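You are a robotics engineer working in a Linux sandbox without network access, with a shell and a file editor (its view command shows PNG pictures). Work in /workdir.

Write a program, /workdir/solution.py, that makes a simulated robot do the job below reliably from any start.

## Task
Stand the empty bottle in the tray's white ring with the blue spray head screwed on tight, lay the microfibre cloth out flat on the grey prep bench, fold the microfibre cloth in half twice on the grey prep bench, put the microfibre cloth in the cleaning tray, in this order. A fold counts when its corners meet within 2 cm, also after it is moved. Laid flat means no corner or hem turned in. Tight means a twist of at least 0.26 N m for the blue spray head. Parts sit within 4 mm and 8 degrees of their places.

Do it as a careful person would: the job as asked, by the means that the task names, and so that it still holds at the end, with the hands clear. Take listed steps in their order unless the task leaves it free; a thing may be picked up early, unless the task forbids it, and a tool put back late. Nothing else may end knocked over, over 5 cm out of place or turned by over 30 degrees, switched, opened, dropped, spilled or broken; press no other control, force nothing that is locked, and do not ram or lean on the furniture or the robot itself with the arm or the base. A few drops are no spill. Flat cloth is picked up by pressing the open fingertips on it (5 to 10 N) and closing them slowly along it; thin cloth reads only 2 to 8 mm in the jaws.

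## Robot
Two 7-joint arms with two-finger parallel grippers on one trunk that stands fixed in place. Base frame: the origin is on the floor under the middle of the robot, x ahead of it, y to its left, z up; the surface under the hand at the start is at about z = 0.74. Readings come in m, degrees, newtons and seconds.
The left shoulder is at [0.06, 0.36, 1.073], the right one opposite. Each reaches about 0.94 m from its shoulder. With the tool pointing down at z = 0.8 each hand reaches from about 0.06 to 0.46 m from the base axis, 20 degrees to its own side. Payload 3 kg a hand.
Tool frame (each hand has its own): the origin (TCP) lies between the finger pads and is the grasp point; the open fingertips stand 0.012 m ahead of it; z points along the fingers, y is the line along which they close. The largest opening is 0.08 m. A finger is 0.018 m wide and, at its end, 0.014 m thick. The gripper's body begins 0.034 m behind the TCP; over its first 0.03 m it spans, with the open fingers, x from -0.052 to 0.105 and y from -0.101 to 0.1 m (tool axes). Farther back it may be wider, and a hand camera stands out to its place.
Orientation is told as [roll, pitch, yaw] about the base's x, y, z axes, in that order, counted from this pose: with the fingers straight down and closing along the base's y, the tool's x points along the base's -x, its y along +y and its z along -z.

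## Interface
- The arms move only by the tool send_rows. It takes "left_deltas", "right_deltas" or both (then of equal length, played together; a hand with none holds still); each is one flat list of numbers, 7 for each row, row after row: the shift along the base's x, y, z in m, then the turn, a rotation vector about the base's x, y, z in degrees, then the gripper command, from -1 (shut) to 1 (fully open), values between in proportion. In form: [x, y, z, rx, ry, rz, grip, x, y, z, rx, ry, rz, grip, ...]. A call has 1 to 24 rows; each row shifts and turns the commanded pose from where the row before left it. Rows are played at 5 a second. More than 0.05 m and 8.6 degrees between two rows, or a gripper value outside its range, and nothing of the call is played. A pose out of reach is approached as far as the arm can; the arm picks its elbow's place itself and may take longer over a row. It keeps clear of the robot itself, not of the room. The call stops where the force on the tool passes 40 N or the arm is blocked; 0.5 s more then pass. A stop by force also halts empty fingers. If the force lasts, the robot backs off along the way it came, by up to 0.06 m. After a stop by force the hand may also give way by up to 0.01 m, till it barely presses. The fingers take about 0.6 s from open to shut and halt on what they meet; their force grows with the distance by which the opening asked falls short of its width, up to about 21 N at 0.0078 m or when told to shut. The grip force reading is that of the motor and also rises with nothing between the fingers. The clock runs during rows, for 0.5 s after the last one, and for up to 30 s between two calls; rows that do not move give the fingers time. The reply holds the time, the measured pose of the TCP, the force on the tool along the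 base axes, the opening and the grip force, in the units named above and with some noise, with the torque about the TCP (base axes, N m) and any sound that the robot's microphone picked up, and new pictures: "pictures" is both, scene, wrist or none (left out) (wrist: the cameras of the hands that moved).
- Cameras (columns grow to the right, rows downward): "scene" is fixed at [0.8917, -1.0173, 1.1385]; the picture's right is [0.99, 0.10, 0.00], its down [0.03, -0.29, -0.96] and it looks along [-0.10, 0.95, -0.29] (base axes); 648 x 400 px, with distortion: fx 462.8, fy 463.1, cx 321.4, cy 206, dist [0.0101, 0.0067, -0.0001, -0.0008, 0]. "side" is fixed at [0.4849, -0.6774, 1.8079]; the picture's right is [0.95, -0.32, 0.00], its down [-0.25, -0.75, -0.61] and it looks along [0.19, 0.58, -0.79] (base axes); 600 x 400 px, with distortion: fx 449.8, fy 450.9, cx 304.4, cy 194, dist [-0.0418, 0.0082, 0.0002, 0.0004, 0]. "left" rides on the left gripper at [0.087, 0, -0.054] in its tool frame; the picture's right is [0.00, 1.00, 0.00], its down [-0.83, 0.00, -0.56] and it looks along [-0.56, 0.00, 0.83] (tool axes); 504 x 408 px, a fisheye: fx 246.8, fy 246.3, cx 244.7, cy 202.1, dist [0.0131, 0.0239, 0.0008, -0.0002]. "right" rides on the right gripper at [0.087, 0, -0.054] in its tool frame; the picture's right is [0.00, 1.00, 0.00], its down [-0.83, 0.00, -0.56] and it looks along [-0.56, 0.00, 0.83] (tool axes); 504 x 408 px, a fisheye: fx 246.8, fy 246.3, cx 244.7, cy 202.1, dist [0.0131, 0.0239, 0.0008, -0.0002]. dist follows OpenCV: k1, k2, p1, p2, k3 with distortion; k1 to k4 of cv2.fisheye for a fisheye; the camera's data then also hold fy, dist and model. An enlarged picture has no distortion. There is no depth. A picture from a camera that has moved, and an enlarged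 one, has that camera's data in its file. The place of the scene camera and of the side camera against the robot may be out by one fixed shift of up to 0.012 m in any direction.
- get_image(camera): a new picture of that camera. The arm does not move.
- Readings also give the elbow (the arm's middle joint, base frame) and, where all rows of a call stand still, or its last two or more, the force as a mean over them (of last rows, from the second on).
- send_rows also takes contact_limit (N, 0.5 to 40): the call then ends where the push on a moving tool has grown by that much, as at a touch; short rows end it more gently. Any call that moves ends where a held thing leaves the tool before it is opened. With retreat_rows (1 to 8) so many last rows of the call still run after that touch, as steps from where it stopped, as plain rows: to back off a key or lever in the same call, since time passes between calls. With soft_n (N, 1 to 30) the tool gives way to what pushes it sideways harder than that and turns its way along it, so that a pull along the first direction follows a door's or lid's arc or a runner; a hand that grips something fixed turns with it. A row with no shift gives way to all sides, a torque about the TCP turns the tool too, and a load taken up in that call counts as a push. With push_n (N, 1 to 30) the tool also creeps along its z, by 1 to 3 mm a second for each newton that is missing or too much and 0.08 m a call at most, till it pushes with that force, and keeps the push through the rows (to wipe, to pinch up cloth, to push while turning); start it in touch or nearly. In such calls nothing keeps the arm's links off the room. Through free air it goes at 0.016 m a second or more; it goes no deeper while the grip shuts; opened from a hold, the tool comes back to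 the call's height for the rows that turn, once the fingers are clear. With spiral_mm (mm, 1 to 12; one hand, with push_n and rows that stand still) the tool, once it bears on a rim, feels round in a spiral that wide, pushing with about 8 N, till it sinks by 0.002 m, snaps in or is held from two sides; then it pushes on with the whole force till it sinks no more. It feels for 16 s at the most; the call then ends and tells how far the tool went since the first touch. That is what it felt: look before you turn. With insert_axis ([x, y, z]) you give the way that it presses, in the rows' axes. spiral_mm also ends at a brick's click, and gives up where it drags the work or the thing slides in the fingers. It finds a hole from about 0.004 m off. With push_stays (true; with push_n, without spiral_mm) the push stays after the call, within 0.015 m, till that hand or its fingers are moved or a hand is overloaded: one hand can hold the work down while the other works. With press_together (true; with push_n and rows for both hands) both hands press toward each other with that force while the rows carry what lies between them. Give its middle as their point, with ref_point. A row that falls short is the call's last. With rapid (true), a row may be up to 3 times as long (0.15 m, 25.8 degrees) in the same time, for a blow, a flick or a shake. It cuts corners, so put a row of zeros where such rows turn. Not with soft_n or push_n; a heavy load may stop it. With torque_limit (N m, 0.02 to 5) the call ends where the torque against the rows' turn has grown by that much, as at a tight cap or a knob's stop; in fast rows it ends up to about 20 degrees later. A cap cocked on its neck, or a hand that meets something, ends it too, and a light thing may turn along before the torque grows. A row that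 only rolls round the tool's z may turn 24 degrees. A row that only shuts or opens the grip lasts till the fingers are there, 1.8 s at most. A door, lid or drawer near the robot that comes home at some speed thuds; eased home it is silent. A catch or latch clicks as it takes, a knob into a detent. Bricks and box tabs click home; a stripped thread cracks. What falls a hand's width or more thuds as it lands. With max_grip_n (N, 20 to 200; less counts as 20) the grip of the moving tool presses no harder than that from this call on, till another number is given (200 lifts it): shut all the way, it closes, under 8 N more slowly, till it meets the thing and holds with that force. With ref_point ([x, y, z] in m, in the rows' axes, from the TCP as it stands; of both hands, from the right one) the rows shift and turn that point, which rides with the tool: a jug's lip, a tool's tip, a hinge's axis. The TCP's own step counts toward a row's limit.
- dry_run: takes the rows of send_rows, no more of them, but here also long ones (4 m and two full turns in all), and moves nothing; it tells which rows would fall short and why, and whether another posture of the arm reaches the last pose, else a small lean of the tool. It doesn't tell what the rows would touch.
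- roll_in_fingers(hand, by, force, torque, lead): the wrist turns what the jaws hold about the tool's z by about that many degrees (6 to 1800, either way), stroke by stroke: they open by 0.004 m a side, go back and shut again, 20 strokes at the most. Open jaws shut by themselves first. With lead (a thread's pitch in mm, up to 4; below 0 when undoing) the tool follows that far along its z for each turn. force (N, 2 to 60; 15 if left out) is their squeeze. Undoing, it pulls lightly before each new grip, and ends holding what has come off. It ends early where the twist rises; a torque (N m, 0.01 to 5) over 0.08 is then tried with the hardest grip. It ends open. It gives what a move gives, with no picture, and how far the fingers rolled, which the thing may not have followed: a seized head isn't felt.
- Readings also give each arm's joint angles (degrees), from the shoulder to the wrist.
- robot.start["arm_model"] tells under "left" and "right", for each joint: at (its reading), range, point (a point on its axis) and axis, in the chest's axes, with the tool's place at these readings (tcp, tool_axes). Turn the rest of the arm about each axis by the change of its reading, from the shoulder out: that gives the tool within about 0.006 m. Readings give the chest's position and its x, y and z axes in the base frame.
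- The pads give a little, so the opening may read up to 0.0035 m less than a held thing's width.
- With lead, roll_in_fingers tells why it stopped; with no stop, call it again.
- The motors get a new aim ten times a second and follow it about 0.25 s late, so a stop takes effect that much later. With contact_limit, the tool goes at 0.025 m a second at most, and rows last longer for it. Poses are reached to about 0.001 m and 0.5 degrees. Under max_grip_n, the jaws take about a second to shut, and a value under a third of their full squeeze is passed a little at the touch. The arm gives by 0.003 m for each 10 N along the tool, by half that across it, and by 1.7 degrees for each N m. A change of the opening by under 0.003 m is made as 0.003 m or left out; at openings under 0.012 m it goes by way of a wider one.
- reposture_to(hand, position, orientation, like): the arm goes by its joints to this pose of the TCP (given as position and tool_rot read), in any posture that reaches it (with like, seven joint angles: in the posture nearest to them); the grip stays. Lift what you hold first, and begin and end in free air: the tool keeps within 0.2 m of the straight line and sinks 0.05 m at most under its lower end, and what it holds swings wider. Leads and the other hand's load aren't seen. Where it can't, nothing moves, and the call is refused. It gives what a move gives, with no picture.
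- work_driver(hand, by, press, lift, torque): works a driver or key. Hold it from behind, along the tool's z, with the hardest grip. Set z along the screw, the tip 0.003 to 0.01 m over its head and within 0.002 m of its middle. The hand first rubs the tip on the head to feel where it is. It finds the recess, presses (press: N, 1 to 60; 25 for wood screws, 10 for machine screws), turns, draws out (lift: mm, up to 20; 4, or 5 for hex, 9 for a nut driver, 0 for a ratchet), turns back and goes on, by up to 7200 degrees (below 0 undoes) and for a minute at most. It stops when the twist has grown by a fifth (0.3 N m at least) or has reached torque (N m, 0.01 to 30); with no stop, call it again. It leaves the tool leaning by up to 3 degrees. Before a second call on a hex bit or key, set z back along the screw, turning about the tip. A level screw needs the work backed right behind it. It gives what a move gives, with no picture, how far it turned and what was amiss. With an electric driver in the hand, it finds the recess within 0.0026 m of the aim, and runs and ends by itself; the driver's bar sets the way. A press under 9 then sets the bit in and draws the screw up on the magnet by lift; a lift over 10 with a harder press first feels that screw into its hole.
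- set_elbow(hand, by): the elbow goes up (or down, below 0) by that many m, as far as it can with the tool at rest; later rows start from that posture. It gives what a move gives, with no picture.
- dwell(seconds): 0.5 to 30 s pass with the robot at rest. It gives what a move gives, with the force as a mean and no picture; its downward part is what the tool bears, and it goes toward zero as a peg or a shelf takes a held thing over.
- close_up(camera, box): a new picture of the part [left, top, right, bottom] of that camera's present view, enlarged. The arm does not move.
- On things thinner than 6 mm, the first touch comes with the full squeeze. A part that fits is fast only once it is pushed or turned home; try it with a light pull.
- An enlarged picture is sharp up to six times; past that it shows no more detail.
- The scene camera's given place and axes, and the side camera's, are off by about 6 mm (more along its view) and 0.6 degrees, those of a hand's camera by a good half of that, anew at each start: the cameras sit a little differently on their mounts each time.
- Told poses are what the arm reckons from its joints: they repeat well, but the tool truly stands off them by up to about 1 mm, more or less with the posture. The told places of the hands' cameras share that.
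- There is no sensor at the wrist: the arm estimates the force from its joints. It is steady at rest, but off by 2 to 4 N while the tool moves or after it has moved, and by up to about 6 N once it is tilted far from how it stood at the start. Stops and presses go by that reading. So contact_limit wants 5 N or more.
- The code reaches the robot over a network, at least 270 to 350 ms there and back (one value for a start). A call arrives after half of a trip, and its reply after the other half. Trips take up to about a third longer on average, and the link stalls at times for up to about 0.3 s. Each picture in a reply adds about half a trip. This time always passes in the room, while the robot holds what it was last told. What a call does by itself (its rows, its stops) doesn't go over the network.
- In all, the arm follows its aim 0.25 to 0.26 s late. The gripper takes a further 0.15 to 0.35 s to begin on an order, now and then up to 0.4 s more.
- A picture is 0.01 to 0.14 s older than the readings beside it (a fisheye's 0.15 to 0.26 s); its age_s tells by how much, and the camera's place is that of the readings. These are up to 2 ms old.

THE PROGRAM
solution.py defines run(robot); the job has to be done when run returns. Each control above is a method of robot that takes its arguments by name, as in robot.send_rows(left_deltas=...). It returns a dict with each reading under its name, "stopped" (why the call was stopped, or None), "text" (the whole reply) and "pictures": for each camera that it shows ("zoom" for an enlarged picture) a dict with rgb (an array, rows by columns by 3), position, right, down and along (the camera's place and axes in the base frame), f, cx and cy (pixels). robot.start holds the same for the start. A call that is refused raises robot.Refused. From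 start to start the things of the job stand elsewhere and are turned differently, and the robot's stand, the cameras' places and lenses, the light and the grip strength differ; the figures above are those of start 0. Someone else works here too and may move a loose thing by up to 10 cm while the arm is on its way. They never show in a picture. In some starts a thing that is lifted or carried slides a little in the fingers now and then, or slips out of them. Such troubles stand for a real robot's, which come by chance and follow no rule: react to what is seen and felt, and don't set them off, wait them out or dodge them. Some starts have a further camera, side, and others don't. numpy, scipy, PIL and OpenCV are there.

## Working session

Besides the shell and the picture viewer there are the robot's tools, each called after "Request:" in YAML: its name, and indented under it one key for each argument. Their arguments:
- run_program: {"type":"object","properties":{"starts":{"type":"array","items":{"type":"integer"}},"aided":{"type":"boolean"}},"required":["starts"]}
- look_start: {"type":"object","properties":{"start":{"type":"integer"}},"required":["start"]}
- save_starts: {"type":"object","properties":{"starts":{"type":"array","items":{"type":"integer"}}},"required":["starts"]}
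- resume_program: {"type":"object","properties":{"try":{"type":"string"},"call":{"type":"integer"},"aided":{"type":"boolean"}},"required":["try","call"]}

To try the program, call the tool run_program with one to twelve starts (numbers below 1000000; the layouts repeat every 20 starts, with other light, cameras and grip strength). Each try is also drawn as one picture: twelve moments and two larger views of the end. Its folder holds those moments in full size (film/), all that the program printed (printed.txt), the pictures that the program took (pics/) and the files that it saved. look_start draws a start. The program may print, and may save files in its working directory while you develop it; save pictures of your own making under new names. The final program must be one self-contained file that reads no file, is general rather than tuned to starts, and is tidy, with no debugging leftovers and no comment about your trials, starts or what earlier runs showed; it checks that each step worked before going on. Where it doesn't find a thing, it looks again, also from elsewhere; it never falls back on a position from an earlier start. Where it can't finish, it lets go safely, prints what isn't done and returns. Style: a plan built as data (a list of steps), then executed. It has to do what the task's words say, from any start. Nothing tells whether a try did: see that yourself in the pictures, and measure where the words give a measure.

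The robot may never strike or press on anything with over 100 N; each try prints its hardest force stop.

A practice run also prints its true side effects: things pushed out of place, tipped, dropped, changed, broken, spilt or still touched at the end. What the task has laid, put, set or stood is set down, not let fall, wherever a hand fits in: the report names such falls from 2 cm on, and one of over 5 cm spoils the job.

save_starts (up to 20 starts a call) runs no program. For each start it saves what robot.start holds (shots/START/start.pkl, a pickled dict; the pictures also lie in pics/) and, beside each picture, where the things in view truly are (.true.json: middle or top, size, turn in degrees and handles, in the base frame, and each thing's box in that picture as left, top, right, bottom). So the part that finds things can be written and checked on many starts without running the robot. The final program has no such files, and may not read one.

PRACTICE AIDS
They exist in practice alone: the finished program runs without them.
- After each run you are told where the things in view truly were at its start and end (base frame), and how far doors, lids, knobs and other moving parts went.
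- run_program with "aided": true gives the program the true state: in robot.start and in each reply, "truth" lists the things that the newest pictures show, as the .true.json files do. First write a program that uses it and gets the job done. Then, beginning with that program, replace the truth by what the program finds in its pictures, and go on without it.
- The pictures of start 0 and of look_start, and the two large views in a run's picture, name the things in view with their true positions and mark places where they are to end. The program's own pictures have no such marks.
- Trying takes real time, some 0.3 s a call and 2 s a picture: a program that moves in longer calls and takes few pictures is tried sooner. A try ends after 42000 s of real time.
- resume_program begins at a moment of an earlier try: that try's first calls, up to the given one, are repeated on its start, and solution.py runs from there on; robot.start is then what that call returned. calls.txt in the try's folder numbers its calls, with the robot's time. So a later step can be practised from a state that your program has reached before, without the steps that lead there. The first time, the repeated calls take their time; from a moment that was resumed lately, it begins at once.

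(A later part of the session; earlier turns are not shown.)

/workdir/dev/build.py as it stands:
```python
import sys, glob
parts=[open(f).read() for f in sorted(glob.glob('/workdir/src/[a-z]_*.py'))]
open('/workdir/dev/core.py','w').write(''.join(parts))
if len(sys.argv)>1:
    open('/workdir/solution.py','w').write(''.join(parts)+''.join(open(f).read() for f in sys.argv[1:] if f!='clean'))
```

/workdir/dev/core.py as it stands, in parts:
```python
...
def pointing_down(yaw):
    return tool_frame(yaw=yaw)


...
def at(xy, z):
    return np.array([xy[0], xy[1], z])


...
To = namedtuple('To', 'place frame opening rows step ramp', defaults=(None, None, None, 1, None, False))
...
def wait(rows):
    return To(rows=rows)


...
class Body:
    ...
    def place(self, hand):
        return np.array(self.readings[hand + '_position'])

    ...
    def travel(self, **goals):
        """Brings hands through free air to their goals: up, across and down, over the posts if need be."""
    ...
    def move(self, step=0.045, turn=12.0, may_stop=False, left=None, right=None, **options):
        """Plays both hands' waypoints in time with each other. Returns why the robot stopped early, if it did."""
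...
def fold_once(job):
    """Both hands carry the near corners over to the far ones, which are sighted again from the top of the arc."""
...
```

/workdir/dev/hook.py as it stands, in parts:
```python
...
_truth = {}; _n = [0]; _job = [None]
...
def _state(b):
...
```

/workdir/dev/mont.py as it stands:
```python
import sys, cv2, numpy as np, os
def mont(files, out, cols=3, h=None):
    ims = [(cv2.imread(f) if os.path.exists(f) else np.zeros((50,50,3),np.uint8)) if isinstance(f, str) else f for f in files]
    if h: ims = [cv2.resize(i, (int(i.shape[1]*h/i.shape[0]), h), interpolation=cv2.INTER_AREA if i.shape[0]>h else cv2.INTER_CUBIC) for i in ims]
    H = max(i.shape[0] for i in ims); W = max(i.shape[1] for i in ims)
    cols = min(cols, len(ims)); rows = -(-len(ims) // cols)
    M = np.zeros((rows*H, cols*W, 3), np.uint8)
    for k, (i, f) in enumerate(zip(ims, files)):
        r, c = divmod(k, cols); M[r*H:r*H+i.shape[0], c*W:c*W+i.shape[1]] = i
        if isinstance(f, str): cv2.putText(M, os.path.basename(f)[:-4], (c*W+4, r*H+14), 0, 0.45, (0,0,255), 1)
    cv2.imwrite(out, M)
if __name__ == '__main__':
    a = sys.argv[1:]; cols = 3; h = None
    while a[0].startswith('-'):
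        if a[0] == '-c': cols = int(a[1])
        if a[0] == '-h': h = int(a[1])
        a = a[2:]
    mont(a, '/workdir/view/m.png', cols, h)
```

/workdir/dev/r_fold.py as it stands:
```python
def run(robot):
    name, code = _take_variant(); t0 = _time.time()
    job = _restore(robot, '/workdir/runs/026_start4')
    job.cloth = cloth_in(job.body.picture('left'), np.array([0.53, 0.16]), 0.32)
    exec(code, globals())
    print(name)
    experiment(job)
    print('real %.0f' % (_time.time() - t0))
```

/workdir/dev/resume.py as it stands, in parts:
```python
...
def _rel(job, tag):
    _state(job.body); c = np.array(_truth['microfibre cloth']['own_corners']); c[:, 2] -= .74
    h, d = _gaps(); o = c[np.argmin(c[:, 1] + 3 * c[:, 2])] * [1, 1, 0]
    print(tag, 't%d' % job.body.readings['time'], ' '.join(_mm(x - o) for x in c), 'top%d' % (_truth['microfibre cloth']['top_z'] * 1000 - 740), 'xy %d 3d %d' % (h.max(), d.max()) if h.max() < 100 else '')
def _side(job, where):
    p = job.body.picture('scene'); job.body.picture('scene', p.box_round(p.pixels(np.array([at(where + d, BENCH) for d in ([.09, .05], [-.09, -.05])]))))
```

View /workdir/view/m.png

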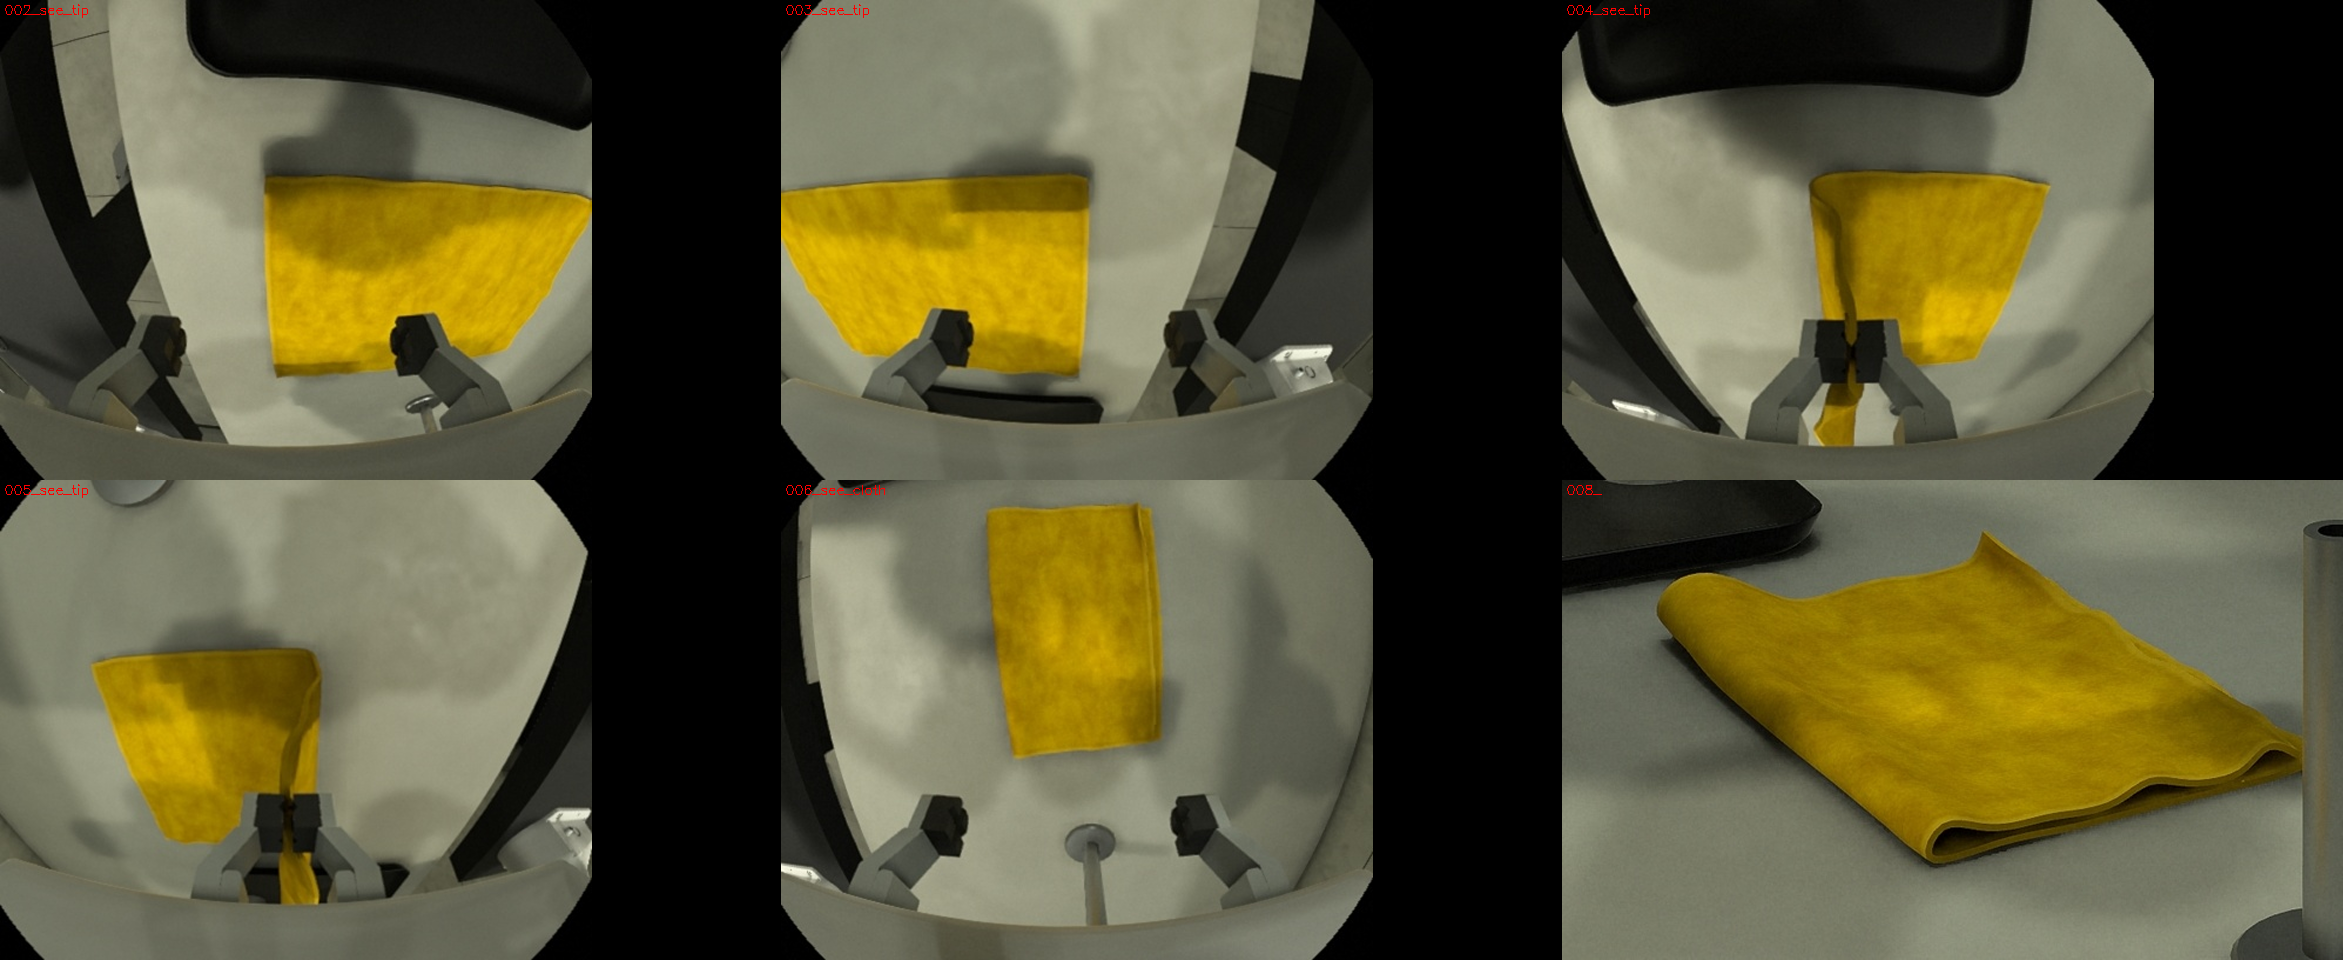

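```bash
cd /workdir; cat >> dev/resume.py <<'E'
def _pat(job, hand, spots, yaw, z, opening=0.012, clear=0.035):
    b = job.body
    b.travel(**{hand: To(at(spots[0], 0.81), pointing_down(yaw), opening)})
    path = []
    for s in spots: path += [To(at(s, z + clear)), To(at(s, z), rows=2), wait(2), To(at(s, z + clear))]
    b.move(**{hand: path}, step=0.04)
def _corners(job):
    _state(job.body); return np.array(_truth['microfibre cloth']['own_corners'])[:, :2]
E
cat > dev/q/a3.py <<'E'
FOLD_SHIFT=0.0
def experiment(job):
    fold_once(job); _rel(job,'f1'); c=_corners(job); m=job.cloth.middle
    aw=job.cloth.away; ac=job.cloth.across
    _pat(job,'left',[c[3]-0.02*aw-0.008*ac],-88,0.757); _side(job,m); _rel(job,'patL')
    _pat(job,'left',[c[0]-0.085*aw+0.01*ac, c[0]-0.035*aw+0.01*ac],-88,0.757); job.body.move(left=To(job.body.place('left')+[0,0.1,0.05])); _side(job,m); _rel(job,'patR')
    _pat(job,'left',[c[0]-0.15*aw+k*ac for k in (0.02,0.075,0.13,0.185,0.235)],2,0.757,clear=0.03); job.body.move(left=To(job.body.place('left')+[0,0.05,0.08])); _side(job,m); _rel(job,'patloop')
E
python dev/build.py dev/hook.py dev/resume.py dev/r_fold.py
```

```text
(no output)
```

Request:
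resume_program:
  try: "026_start4"
  call: 128
  aided: true

```text
start 4: the program ran to its end; ended at 334 s after 28 calls; force stops 0; side effects: none; picture: runs/029_start4/film.png
truly, at the start (base frame, m): empty spray bottle middle [0.633, 0.015, 0.822], turned -91.0 degrees; blue spray head middle [0.632, -0.105, 0.844], turned -104.0 degrees; microfibre cloth middle [0.429, -0.193, 0.761], its own corners [[0.386, -0.087, 0.747], [0.407, -0.23, 0.742], [0.387, -0.179, 0.804], [0.508, -0.093, 0.742]], 30% lying open; grey prep bench top [0.665, 0.15, 0.74], turned -90.0 degrees; kit tray top [0.443, 0.46, 0.744], turned -90.0 degrees; new spray trigger middle [0.637, -0.086, 0.902], turned to -0.0 degrees (shut 0.0, open 22.0); steel stand middle [0.631, -0.11, 0.816], turned -104.0 degrees; cleaning tray middle [0.475, 0.46, 0.753], turned -90.0 degrees
truly, at the end (base frame, m): empty spray bottle middle [0.582, 0.5, 0.826], turned 12.0 degrees; blue spray head middle [0.588, 0.5, 0.86], turned 180.0 degrees; microfibre cloth middle [0.609, 0.162, 0.745], its own corners [[0.7, 0.041, 0.742], [0.695, 0.043, 0.746], [0.676, 0.291, 0.755], [0.683, 0.293, 0.744]], 52% lying open; grey prep bench top [0.665, 0.15, 0.74], turned -90.0 degrees; kit tray top [0.443, 0.46, 0.744], turned -90.0 degrees; cleaning tray middle [0.475, 0.46, 0.753], turned -90.0 degrees; steel stand middle [0.631, -0.11, 0.816], turned -104.0 degrees
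truly, parts that move: new spray trigger turns from 0 (shut) to 22 (open) degrees: -0 at the start, -0 to -0 on the way, -0 at the end
a3.py
f1 t303 (0 0 3) (-6 1 6) (-29 250 25) (-17 252 5) top27 
patL t309 (0 0 3) (-6 1 6) (-23 252 15) (-17 254 4) top27 
patR t318 (0 0 2) (-6 1 6) (-25 251 15) (-19 253 4) top26 
patloop t332 (0 0 2) (-5 2 6) (-24 250 15) (-17 252 4) top18 
real 424
```

```bash
cd /workdir; fs=$(ls runs/029_start4/*.jpg | tail -6); python dev/mont.py -c 3 -h 440 $(echo $fs | tr ' ' '\n' | sed -n '2p;4p;6p')
```

```text
(no output)
```

View /workdir/view/m.png

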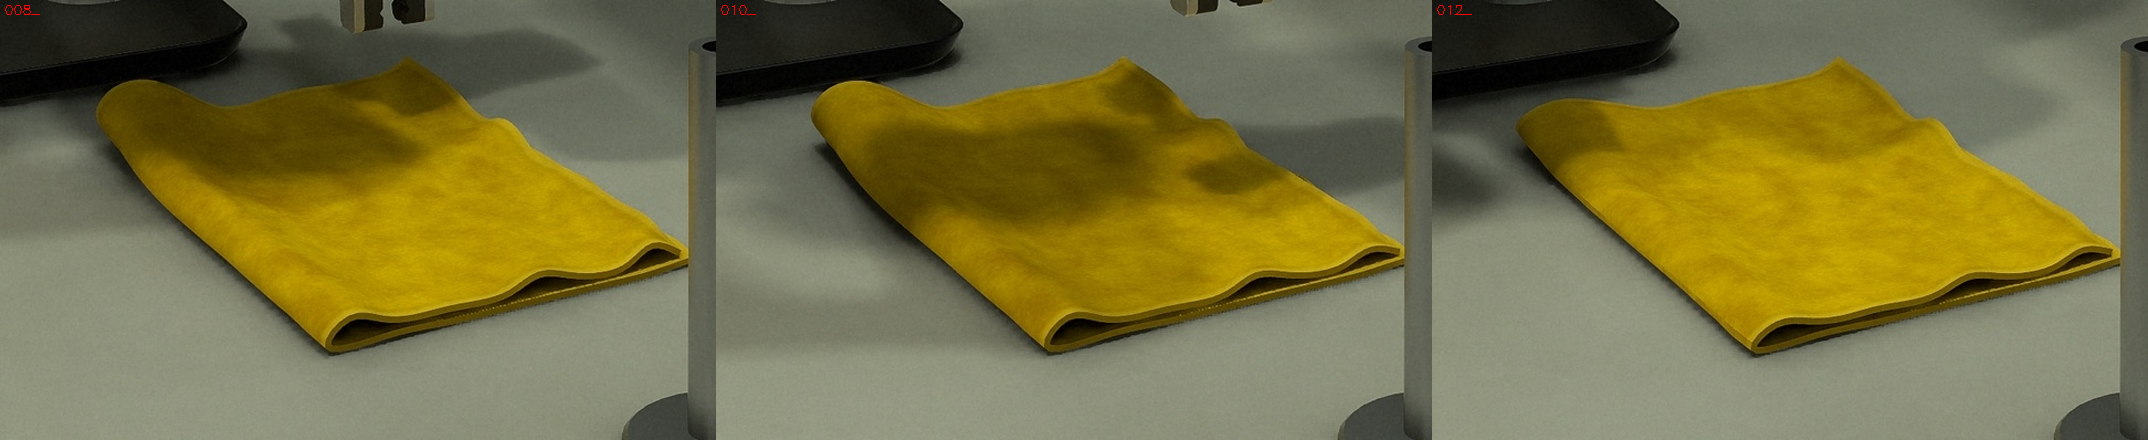

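```bash
cd /workdir; for d in runs/01[3-9]_start44 runs/02[0-2]_start44; do echo "== $d"; cut -c1-190 $d/printed.txt | tail -14; done | head -150
```

```text
== runs/013_start44
flat t93 (359 33 6) (692 37 2) (694 287 13) (365 287 7) 0.98 0.754
take t110 l(529 270 15) w3.7 r(526 51 14) w3.7 (378 37 6) (674 34 3) (680 289 11) (391 290 7) 0.89 0.759
hang t113 l(349 271 186) w3.7 r(349 49 187) w3.7 (320 40 24) (340 28 25) (351 281 9) (335 293 35) 0.11 0.927
down t116 l(529 271 22) w3.7 r(529 49 22) w3.7 (376 40 9) (436 30 2) (389 283 2) (392 291 21) 0.47 0.766
fold1 t122 (376 40 6) (436 30 2) (388 283 2) (391 290 21) 0.5 0.765
take2 t130 l(473 165 17) w8.1 (378 61 11) (434 46 2) (374 264 4) (398 275 11) 0.4 0.784
hang2 t133 l(478 65 148) w6.8 (397 -5 53) (385 48 27) (390 82 26) (414 93 26) 0.12 0.898
down2 t136 l(469 215 29) w6.8 (347 143 12) (352 118 2) (381 135 2) (409 141 2) 0.27 0.793
fold2 t141 (345 140 9) (352 116 2) (381 136 2) (408 141 2) 0.3 0.779
== runs/014_start44
{'side': 0.045, 'ins': 0.008, 'w': 0.04, 'ins2': 0.034, 'w2': 0.056}
take t109 l(373 241 14) w8.8 r(367 78 14) w6.4 (355 40 21) (680 34 3) (682 288 12) (355 274 11) 0.98 0.761
down t113 l(650 244 26) w3.3 r(657 78 24) w2.2 (663 39 24) (680 33 4) (695 284 12) (638 276 11) 0.52 0.767
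fold1 t118 (672 38 8) (679 33 2) (694 286 13) (687 286 13) 0.52 0.761
take2 t127 l(618 256 17) w6.6 (674 59 8) (682 53 2) (686 292 8) (680 286 10) 0.46 0.772
down2 t130 l(611 118 34) w6.6 (674 59 8) (682 53 2) (687 139 24) (676 140 21) 0.26 0.789
fold2 t134 (675 63 8) (683 57 2) (688 119 26) (681 119 25) 0.26 0.811
pick t141 l(608 198 21) w0.0 (677 91 7) (684 84 2) (684 87 11) (661 60 2) 0.29 0.787
tray down t145 l(429 516 29) w0.0 (677 94 7) (684 87 2) (684 89 10) (661 62 2) 0.29 0.785
tray t149 (677 94 7) (684 87 2) (684 89 10) (661 62 2) 0.29 0.785
== runs/015_start44
{'side': 0.014, 'ins': 0.034, 'w': 0.05, 'ins2': 0.028, 'w2': 0.05}
take t106 l(399 271 14) w9.5 r(393 46 14) w9.7 (380 33 1) (674 32 3) (678 287 11) (385 287 1) 0.92 0.763
down t110 l(618 274 25) w9.2 r(617 46 24) w9.7 (602 33 7) (674 32 3) (681 286 12) (604 290 8) 0.52 0.768
fold1 t115 (676 35 9) (674 31 2) (682 286 11) (677 290 8) 0.52 0.761
take2 t122 l(608 262 17) w4.0 (678 54 10) (676 49 2) (672 283 9) (661 295 20) 0.47 0.776
down2 t125 l(606 98 32) w4.0 (681 56 8) (679 51 2) (669 118 25) (661 129 22) 0.26 0.783
fold2 t129 (682 56 6) (679 51 2) (675 113 20) (672 125 19) 0.26 0.787
pick t137 l(599 190 20) w0.0 (684 85 5) (681 80 2) (679 139 21) (676 148 20) 0.25 0.784
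tray down t141 l(429 516 29) w0.0 (684 87 5) (681 82 2) (678 141 20) (676 150 20) 0.25 0.783
tray t145 (684 87 5) (681 82 2) (678 141 20) (676 150 20) 0.25 0.783
== runs/016_start44
{'side': 0.04, 'ins': 0.032, 'w': 0.05, 'ins2': 0.02, 'w2': 0.07}
take t109 l(397 245 14) w7.5 r(392 72 14) w8.8 (376 36 2) (673 32 3) (676 287 12) (377 284 5) 0.89 0.763
down t113 l(615 249 25) w7.0 r(617 73 24) w8.6 (604 37 10) (674 32 3) (678 286 13) (590 284 15) 0.51 0.775
fold1 t119 (676 37 9) (673 31 2) (680 286 11) (672 290 6) 0.51 0.761
STOP ['stopped in row 6 (left hand): the held thing left the tool; the comman']
== runs/017_start44
{'side': 0.012, 'ins': 0.005, 'w': 0.034, 'ins2': 0.04, 'w2': 0.06}
take t100 l(370 274 14) w1.5 r(364 45 17) w2.2 (365 35 7) (685 38 3) (681 293 12) (370 280 11) 0.97 0.753
down t104 l(654 282 25) w1.5 r(668 49 24) w2.2 (668 39 14) (689 38 2) (684 292 12) (655 288 21) 0.51 0.763
fold1 t109 (683 41 10) (689 39 2) (684 293 12) (673 295 13) 0.51 0.762
take2 t117 l(610 253 17) w7.0 (685 64 9) (690 61 2) (676 293 9) (666 289 8) 0.45 0.771
down2 t120 l(614 122 34) w6.4 (684 65 9) (690 62 2) (688 150 24) (675 151 20) 0.26 0.798
fold2 t124 (686 69 7) (691 65 2) (691 68 9) (672 36 2) 0.29 0.783
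pick t132 l(601 161 22) w8.4 (686 88 9) (692 84 2) (691 88 11) (672 55 2) 0.25 0.776
tray down t137 l(429 515 30) w7.0 (520 441 12) (523 424 6) (529 459 12) (511 412 12) 0.26 0.784
tray t141 (520 438 12) (523 421 6) (532 458 11) (511 409 12) 0.28 0.783
== runs/018_start44
 up t173 l(606 50 77) w7.7 (668 25 82) (665 16 61) (678 246 4) (673 253 3) 0.44 0.828
(3, 0.015, 0.05, 0.07, 10, 0.001)
 take t183 l(602 245 16) w6.8 (669 25 10) (681 20 2) (663 276 5) (656 279 5) 0.48 0.766
 up t184 l(601 227 77) w4.6 (675 32 10) (685 27 2) (657 259 63) (651 260 64) 0.42 0.826
(5, 0.02, 0.06, 0.07, 8, 0.002)
 take t195 l(609 37 15) w12.1 (671 7 28) (674 -2 2) (682 251 3) (681 256 5) 0.47 0.772
 up t197 l(607 57 77) w11.0 (670 29 82) (670 19 60) (682 252 3) (680 257 4) 0.43 0.831
(0, 0.015, 0.05, 0.07, 6, 0)
 take t211 l(610 238 17) w3.5 (687 27 7) (694 23 2) (680 279 6) (658 277 5) 0.49 0.766
 up t213 l(609 218 80) w3.3 (687 27 7) (694 23 2) (686 278 6) (666 246 64) 0.48 0.829
(5, 0.015, 0.05, 0.07, 6, 0)
 take t223 l(620 38 16) w10.3 (682 14 24) (684 7 2) (693 260 4) (683 266 3) 0.47 0.769
 up t225 l(618 58 78) w9.5 (681 34 85) (679 26 60) (693 260 4) (683 266 3) 0.44 0.831
end t228 (689 6 7) (696 3 2) (692 258 4) (683 264 3) 0.5 0.761
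== runs/019_start44
{'off': 0.07, 'ins': 0.015, 'w': 0.05, 'flip': 0, 'pins': 0.015, 'pw': 0.06}
take2 t122 l(611 274 16) w6.8 (678 53 9) (677 49 2) (665 302 2) (661 304 3) 0.49 0.763
down2 t125 l(607 86 31) w4.6 (680 52 7) (677 47 2) (662 107 32) (660 113 35) 0.26 0.799
fold2 t130 (680 52 5) (677 47 2) (667 60 25) (669 35 18) 0.27 0.783
pick t138 l(594 155 21) w8.1 (679 68 5) (676 64 2) (666 76 23) (667 52 16) 0.23 0.782
tray down t142 l(428 516 29) w7.3 (513 427 10) (515 417 6) (503 440 28) (504 412 20) 0.23 0.789
tray t148 (514 425 10) (515 415 6) (512 439 26) (505 410 20) 0.26 0.783
== runs/020_start44
{'off': 0.045, 'ins': 0.012, 'w': 0.044, 'flip': 0, 'pins': 0.012, 'pw': 0.05}
take2 t122 l(636 277 16) w4.0 (679 52 9) (677 48 2) (677 294 2) (671 294 5) 0.49 0.766
down2 t126 l(631 81 31) w4.0 (679 45 8) (677 41 2) (660 103 36) (666 96 15) 0.26 0.791
fold2 t131 (686 64 5) (684 60 2) (684 73 16) (678 54 19) 0.26 0.783
pick t138 l(603 174 25) w4.4 (679 70 6) (677 67 2) (677 78 17) (667 61 24) 0.25 0.779
tray down t143 l(429 515 31) w3.7 (516 403 9) (515 401 6) (511 422 20) (498 401 34) 0.27 0.787
tray t149 (516 387 9) (515 386 6) (511 406 19) (496 377 21) 0.27 0.785
== runs/021_start44
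{'off': 0.06, 'ins': 0.015, 'w': 0.05, 'flip': 1, 'pins': 0.015, 'pw': 0.06}
take2 t127 l(616 47 15) w7.9 (668 22 18) (661 18 6) (686 264 11) (681 268 8) 0.48 0.762
down2 t130 l(621 232 31) w7.5 (677 214 33) (669 207 27) (687 269 9) (680 272 7) 0.27 0.799
fold2 t135 (682 276 19) (679 262 28) (688 269 7) (681 272 6) 0.27 0.784
pick t143 l(600 165 20) w13.2 (677 263 19) (676 248 29) (684 256 7) (677 260 5) 0.22 0.78
tray down t145 l(597 66 29) w11.7 (664 169 17) (664 155 27) (673 165 9) (665 167 6) 0.23 0.783
tray t149 (662 179 17) (664 165 26) (671 175 8) (663 177 6) 0.26 0.78
== runs/022_start44
{'off': 0.045, 'ins': 0.012, 'w': 0.044, 'flip': 1, 'pins': 0.02, 'pw': 0.07}
take2 t121 l(631 44 15) w8.6 (670 25 23) (664 23 2) (688 268 11) (682 272 8) 0.49 0.763
down2 t125 l(638 242 31) w8.6 (680 227 34) (673 220 20) (688 274 8) (681 278 7) 0.26 0.785
fold2 t129 (682 282 19) (681 268 30) (689 274 7) (682 278 5) 0.27 0.781
STOP ['stopped in row 6 (left hand): the held thing left the tool; the comman']
```

```bash
cd /workdir; ls; ls src dev dev/q; wc -l src/*
```

```text
dev
pics
runs
shots
solution.py
src
start0
view
dev:
__pycache__
base.py
build.py
core.py
counter
ed.py
hook.py
kin.py
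lg.py
mont.py
off.py
q
r_fold.py
rep.py
resume.py
rig2.py
v2.py

dev/q:
a1.py.taken
a2.py.taken
a3.py.taken

src:
a_geom.py
b_see.py
c_body.py
d_bottle.py
e_cloth.py
f_plan.py
  218 src/a_geom.py
  245 src/b_see.py
  198 src/c_body.py
  358 src/d_bottle.py
  359 src/e_cloth.py
   71 src/f_plan.py
 1449 total
```

```bash
cd /workdir; cat src/a_geom.py src/c_body.py
```

```text
"""Screws the spray head on the bottle, stands it in the tray's ring, then flattens, folds and stows the cloth.

Lengths are in metres and angles in degrees, in the robot's base frame.
"""
from collections import namedtuple
from contextlib import suppress

import cv2
import numpy as np
from scipy.optimize import least_squares
from scipy.spatial.transform import Rotation

HANDS = ('left', 'right')
SHOULDER = {'left': np.array([0.06, 0.36]), 'right': np.array([0.06, -0.36])}
CAMERA_ON_TOOL = np.array([0.087, 0.0, -0.054])
UP = np.array([0.0, 0.0, 1.0])
BENCH = 0.74


class Trouble(Exception):
    """A step did not go as it should."""


# ---------------------------------------------------------------- geometry

def turned(vector):
    """The rotation matrix of a rotation vector."""
    return Rotation.from_rotvec(np.asarray(vector, float), degrees=True).as_matrix()


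def tool_frame(roll=0.0, pitch=0.0, yaw=0.0):
    """The tool's axes as columns, for angles as the robot tells them."""
    return Rotation.from_euler('xyz', [roll, pitch, yaw], degrees=True).as_matrix() @ np.diag([-1.0, 1.0, -1.0])


def pointing_down(yaw):
    return tool_frame(yaw=yaw)


def frame_from(z_axis, x_axis):
    z_axis = unit(z_axis)
    x_axis = unit(x_axis - z_axis * (z_axis @ x_axis))
    return np.stack([x_axis, np.cross(z_axis, x_axis), z_axis], 1)


def unit(vector):
    vector = np.asarray(vector, float)
    return vector / np.linalg.norm(vector)


def distance(a, b):
    return float(np.linalg.norm(np.asarray(a) - b))


def bearing(vector):
    return float(np.degrees(np.arctan2(vector[1], vector[0])))


def heading(angle):
    return np.array([np.cos(np.radians(angle)), np.sin(np.radians(angle))])


def leftward(vector):
    return np.array([-vector[1], vector[0]])


def at(xy, z):
    return np.array([xy[0], xy[1], z])


def nearest_turn(angle, near, period=360.0):
    """The angle, shifted by whole periods to lie nearest to another."""
    return near + (angle - near + period / 2) % period - period / 2


def circle(radius, z, count=48):
    angles = np.linspace(0, 2 * np.pi, count, endpoint=False)
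    return np.stack([radius * np.cos(angles), radius * np.sin(angles), np.full(count, z)], 1)


# ---------------------------------------------------------------- cameras

class Picture:
    """A picture with the place of its camera; the rows of `axes` are its right, down and along."""

    def __init__(self, camera, data):
        self.camera = camera
        self.rgb = without_cast(data['rgb'])
        self.told_position = self.position = np.array(data['position'], float)
        self.told_axes = self.axes = np.array([data['right'], data['down'], data['along']], float)
        self.focal = np.array([data['f'], data.get('fy', data['f'])])
        self.centre = np.array([data['cx'], data['cy']])
        self.fisheye = data.get('model') == 'fisheye'
        self.dist = np.zeros(5) if data.get('dist') is None else np.array(data['dist'], float)

    def remount(self, error):
        """Allows for a camera that sits off its told place by a shift and a turn in its own axes."""
        self.position = self.told_position + error[:3] @ self.told_axes
        self.axes = turned(error[3:]).T @ self.told_axes
        return self

    def counted_from(self, place, frame):
        """Expresses the camera's place and axes in another frame."""
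        self.position, self.axes = (self.position - place) @ frame, self.axes @ frame
        return self

    def _stretch(self, squared):
        """By how much the lens scales a radius (for a fisheye, an angle) whose square is given."""
        k = self.dist
        if self.fisheye:
            return 1 + squared * (k[0] + squared * (k[1] + squared * (k[2] + squared * k[3])))
        return 1 + squared * (k[0] + squared * (k[1] + squared * k[4]))

    def pixels(self, points):
        local = (np.asarray(points, float) - self.position) @ self.axes.T
        radius = np.linalg.norm(local[..., :2], axis=-1, keepdims=True) + 1e-12
        depth = local[..., 2:]
        spread = np.arctan2(radius, depth) if self.fisheye else radius / np.maximum(depth, 1e-3)
        return local[..., :2] / radius * spread * self._stretch(spread ** 2) * self.focal + self.centre

    def rays(self, pixels):
        flat = (np.asarray(pixels, float) - self.centre) / self.focal
        radius = np.linalg.norm(flat, axis=-1, keepdims=True) + 1e-12
        spread = radius
        for _ in range(12):
            spread = radius / self._stretch(spread ** 2)
        angle = spread if self.fisheye else np.arctan(spread)
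        return np.concatenate([flat / radius * np.sin(angle), np.cos(angle)], -1) @ self.axes

    def on_level(self, pixels, z):
        """Where the rays through these pixels come down to the height z."""
        rays = self.rays(pixels)
        return self.position[:2] + rays[..., :2] * (z - self.position[2]) / np.minimum(rays[..., 2:], -1e-3)

    def shows(self, points):
        pixels = self.pixels(points)
        return np.all((pixels > 2) & (pixels < np.array(self.rgb.shape[1::-1]) - 3), axis=-1)

    def colours(self, pixels):
        pixels = pixels.astype(np.float32)
        return cv2.remap(self.rgb, pixels[..., 0], pixels[..., 1], cv2.INTER_LINEAR)

    def pixel_size(self, point):
        return distance(point, self.position) / self.focal[0]

    def box_round(self, pixels):
        low, high = pixels.min(0), pixels.max(0)
        half = 0.6 * (high - low).max() + 6
        size = np.array(self.rgb.shape[1::-1])
        return [int(v) for v in (*np.maximum((low + high) / 2 - half, 0), *np.minimum((low + high) / 2 + half, size))]


class Chart:
    """A picture redrawn as seen from above at one height: rows run along x, columns along y."""

    def __init__(self, picture, low, high, z, cell):
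        self.low, self.cell = np.array(low, float), cell
        x, y = np.meshgrid(np.arange(low[0], high[0], cell), np.arange(low[1], high[1], cell), indexing='ij')
        points = np.stack([x, y, np.full_like(x, z)], -1)
        pixels = picture.pixels(points)
        self.rgb = picture.colours(pixels)
        self.seen = picture.shows(points)
        if picture.fisheye:
            self.seen &= clear_of_hand(picture, pixels)

    def places(self, pixels):
        return self.low + np.asarray(pixels, float)[..., ::-1] * self.cell


def clear_of_hand(picture, pixels):
    """Whether these pixels of a hand's fisheye lie inside its image circle and off the open fingers and palm."""
    across, down = np.moveaxis((pixels - picture.centre) / picture.focal, -1, 0)
    return (np.hypot(across, down) < 1.1) & (down < np.where(np.abs(across) < 0.33, 0.55, 0.23))


def without_cast(rgb):
    """The picture, smoothed a little and balanced so that its greyish parts are neutral."""
    rgb = cv2.GaussianBlur(rgb.astype(np.float32), (0, 0), 0.8)
    low, high = rgb.min(-1), rgb.max(-1)
    greyish = rgb[(low > 0.6 * high) & (low > 40) & (high < 245)]
    if len(greyish) < 100:
        return rgb
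    return rgb / np.median(greyish / greyish.mean(1, keepdims=True), axis=0)


def yellowness(rgb):
    return (rgb[..., 1] - rgb[..., 2]) / (rgb[..., 1] + rgb[..., 2] + 10)


def yellow(rgb):
    return yellowness(rgb) > 0.3


def deep_yellow(rgb):
    return yellowness(rgb) > 0.72


def pale_yellow(rgb):
    """The label's colour, which is less deep than the cloth's, away from the cloth's blurred edges."""
    cloth = cv2.morphologyEx(deep_yellow(rgb).astype(np.uint8), cv2.MORPH_OPEN, np.ones((5, 5)))
    return yellow(rgb) & (cv2.dilate(cloth, np.ones((11, 11))) == 0)


def lightness(rgb):
    return np.log(rgb.mean(-1) + 10)


def blue(rgb):
    return (rgb[..., 2] - rgb[..., 0]) / (rgb[..., 2] + rgb[..., 0] + 20) > 0.14


def blobs(mask, least_area, least_width=3):
    """The outlines of a mask's patches, largest first."""
    brush = cv2.getStructuringElement(cv2.MORPH_ELLIPSE, (least_width | 1,) * 2)
    mask = cv2.morphologyEx(mask.astype(np.uint8), cv2.MORPH_OPEN, brush)
    outlines, _ = cv2.findContours(mask, cv2.RETR_EXTERNAL, cv2.CHAIN_APPROX_NONE)
    outlines = sorted(outlines, key=cv2.contourArea, reverse=True)
    return [o[:, 0].astype(np.float32) for o in outlines if cv2.contourArea(o) >= least_area]


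# ---------------------------------------------------------------- the robot

# A waypoint of one hand; what is None stays as it is. `step` is the longest shift of a row on the way to it.
To = namedtuple('To', 'place frame opening rows step ramp', defaults=(None, None, None, 1, None, False))
# An upright obstacle.
Post = namedtuple('Post', 'place radius top')
OPEN, SHUT = 0.08, 0.0
WRIST_BEHIND_TOOL = 0.21
CRUISE = 1.0
OUT_OF_REACH = 'a pose is out of reach'
# Points on the underside of a hand in its own axes: fingers, palm, the box on its back, camera and flange.
HAND_BULK = np.array([(0, y, z) for y, z in ((0, 0.012), (0.025, 0.012), (0.05, 0.005), (0.065, -0.02))]
                     + [(x, y, -0.036) for x in (-0.018, 0.018) for y in (0.02, 0.04, 0.06, 0.08, 0.1)]
                     + [(x, 0.015, -0.048) for x in (-0.052, -0.035, 0.04, 0.06, 0.08, 0.1, 0.112)]
                     + [(x, y, -0.11) for x, y in ((-0.05, 0.0), (-0.035, 0.035), (0.035, 0.035))])
HAND_BULK = np.concatenate([HAND_BULK, HAND_BULK * [1, -1, 1]])


def wait(rows):
    return To(rows=rows)


def grip_command(opening):
    return float(np.clip(2 * opening / OPEN - 1, -1, 1))


class Body:
    """Moves the hands through waypoints, takes pictures and keeps the newest readings."""

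    def __init__(self, robot):
        self.robot = robot
        self.readings = dict(robot.start)
        self.cameras = list(robot.start['pictures'])
        self.mounts = {hand: Mount() for hand in HANDS}
        self.openings = {hand: self.width(hand) for hand in HANDS}
        self.aims = {}
        self.posts = {}

    def place(self, hand):
        return np.array(self.readings[hand + '_position'])

    def frame(self, hand):
        return tool_frame(*self.readings[hand + '_tool_rot'])

    def yaw(self, hand):
        return yaw_of(hand, *self.aim(hand))

    def width(self, hand):
        return self.readings[hand + '_width']

    def aim(self, hand):
        return self.aims.get(hand) or (self.place(hand), self.frame(hand))

    def clearance(self, place, frame):
        """The gap between a hand in this pose and the nearest post."""
        points = HAND_BULK @ frame.T + place
        return min((np.hypot(np.maximum(np.linalg.norm(points[:, :2] - post.place, axis=1) - post.radius, 0),
                             np.maximum(points[:, 2] - post.top, 0)).min() for post in self.posts.values()),
                   default=1.0)

    def passes_posts(self, hand, rows):
        place, frame = self.aim(hand)
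        least = min(0.008, self.clearance(place, frame) - 0.001)
        for row in rows:
            for _ in range(3):
                place, frame = place + np.divide(row[:3], 3), turned(np.divide(row[3:6], 3)) @ frame
                if self.clearance(place, frame) < least:
                    return False
        return True

    def travel(self, **goals):
        """Brings hands through free air to their goals: up, across and down, over the posts if need be."""
        for _ in range(3):
            stop = self.move(step=0.05, turn=15, may_stop=True, **{hand: self._route(hand, goal) for hand, goal in goals.items()})
            if stop != OUT_OF_REACH:
                break
            goals = {hand: goal._replace(place=goal.place - 0.02 * at(unit(goal.place[:2] - SHOULDER[hand]), 0))
                     for hand, goal in goals.items()}
        if stop:
            raise Trouble(stop)

    def _route(self, hand, goal):
        here, frame = self.aim(hand)
        for floor in (0.0, CRUISE):
            level = max(here[2], goal.place[2], floor)
            route = [To(within_reach(hand, at(here, level), frame) if level > here[2] + 0.05 else at(here, level)),
                     goal._replace(place=within_reach(hand, at(goal.place, level), goal.frame) if level > goal.place[2] + 0.05
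                                   else at(goal.place, level)), To(goal.place), wait(1)]
            if self.passes_posts(hand, self._rows({hand: route}, 0.05, 15)[0][hand]):
                break
        return route

    def picture(self, camera, box=None):
        if box is None:
            reply = self.robot.get_image(camera=camera)
        else:
            reply = self.robot.close_up(camera=camera, box=box)
        self.readings.update(reply)
        picture = Picture(camera, reply['pictures'][camera if box is None else 'zoom'])
        return picture.remount(self.mounts[camera].error) if camera in self.mounts else picture

    def move(self, step=0.045, turn=12.0, may_stop=False, left=None, right=None, **options):
        """Plays both hands' waypoints in time with each other. Returns why the robot stopped early, if it did."""
        paths = {hand: [path] if isinstance(path, To) else path
                 for hand, path in zip(HANDS, (left, right)) if path}
        rows, ends = self._rows(paths, step, turn)
        if not all(self.passes_posts(hand, rows[hand]) for hand in rows):
            raise Trouble('a hand would strike the stand or the bottle')
        if 'push_n' not in options and any(np.linalg.norm(row[:3]) > 0.0499 or np.linalg.norm(row[3:6]) > 8.55
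                                           for hand in rows for row in rows[hand]):
            options['rapid'] = True
        for first in range(0, max(map(len, rows.values())), 24):
            part = {hand: rows[hand][first:first + 24] for hand in rows}
            deltas = {hand + '_deltas': np.ravel(part[hand]).tolist() for hand in part}
            reply = self.robot.send_rows(**deltas, **options)
            self.readings.update(reply)
            self.openings.update({hand: (part[hand][-1][6] + 1) * OPEN / 2 for hand in part})
            stop = reply['stopped'] or (OUT_OF_REACH if 'out of reach' in reply['text'] else None)
            if stop:
                self.aims.clear()
                if may_stop:
                    return stop
                raise Trouble(stop)
        for hand in paths:
            self.aims[hand] = None if 'push_n' in options else ends[hand]
        return None

    def _rows(self, paths, step, turn):
        state = {hand: (*self.aim(hand), grip_command(self.openings[hand])) for hand in paths}
        rows = {hand: [] for hand in paths}
        for index in range(max(map(len, paths.values()))):
            legs, count = {}, 1
            for hand, path in paths.items():
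                goal = path[index] if index < len(path) else To()
                place, frame, grip = state[hand]
                state[hand] = (place if goal.place is None else np.asarray(goal.place, float),
                               frame if goal.frame is None else goal.frame,
                               grip if goal.opening is None else grip_command(goal.opening))
                shift = state[hand][0] - place
                swing = swing_between(hand, (place, frame), state[hand][:2])
                count = max(count, goal.rows, int(np.ceil(np.linalg.norm(shift) / (goal.step or step) - 1e-6)),
                            int(np.ceil(np.linalg.norm(swing) / turn - 1e-6)))
                legs[hand] = (np.concatenate([shift, swing]), grip if goal.ramp else state[hand][2], state[hand][2])
            for hand, (change, grip_before, grip_after) in legs.items():
                grips = np.linspace(grip_before, grip_after, count + 1)[1:]
                rows[hand] += [[*(change / count), grip] for grip in grips]
        return rows, {hand: state[hand][:2] for hand in paths}


def middle_yaw(hand, place):
    """The yaw at which the wrist can turn about 135 degrees either way."""
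    return bearing(place[:2] - SHOULDER[hand]) + (45 if hand == 'right' else -45)


def yaw_of(hand, place, frame):
    """A hand's turn about the vertical, counted round the middle of its wrist's range."""
    return nearest_turn(bearing(-frame[:2, 0]), middle_yaw(hand, place))


def swing_between(hand, start, end):
    """The rotation vector from one pose to another, by the way round that the wrist can go."""
    swing = Rotation.from_matrix(end[1] @ start[1].T).as_rotvec(degrees=True)
    both_down = max(start[1][2, 2], end[1][2, 2]) < -0.5
    if both_down and abs(swing[2]) > 60 and swing[2] * (yaw_of(hand, *end) - yaw_of(hand, *start)) < 0:
        swing -= 360 * unit(swing)
    return swing


def yaw_closing_along(hand, place, axis):
    """The handier of the two yaws at which the fingers close along this axis."""
    return nearest_turn(bearing(axis) + 90, middle_yaw(hand, place) + (-23 if hand == 'right' else 23), 180)


def beyond_reach(hand, wrist):
    """By how much a place of the wrist lies too far from its shoulder (below 0: too near), and in which direction."""
    offset = wrist[:2] - SHOULDER[hand]
    radius, longest = np.linalg.norm(offset), np.sqrt(0.69 ** 2 - (wrist[2] - 1.073) ** 2) + 0.085
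    return max(radius - longest, 0) - max(0.34 - radius, 0), offset / radius


def leaning(hand, place, yaw, **details):
    """A waypoint with the tool pointing down, or leaning as much as it must to get there."""
    excess, way = beyond_reach(hand, place + WRIST_BEHIND_TOOL * UP)
    lean = np.degrees(np.arcsin(np.clip(excess / 0.17, -0.55, 0.55)))
    return To(place, turned(at(-leftward(way), 0) * lean) @ pointing_down(yaw), **details)


def within_reach(hand, place, frame):
    excess, way = beyond_reach(hand, place - WRIST_BEHIND_TOOL * frame[:, 2])
    return place - at(way, 0) * excess


def overlooking(hand, spot, height, yaw):
    """A waypoint that puts the hand's camera over this spot, or as near to that as the arm reaches."""
    frame = tool_frame(0, 17, yaw)
    return To(within_reach(hand, at(spot, BENCH + height) - frame @ CAMERA_ON_TOOL, frame), frame, OPEN)
```

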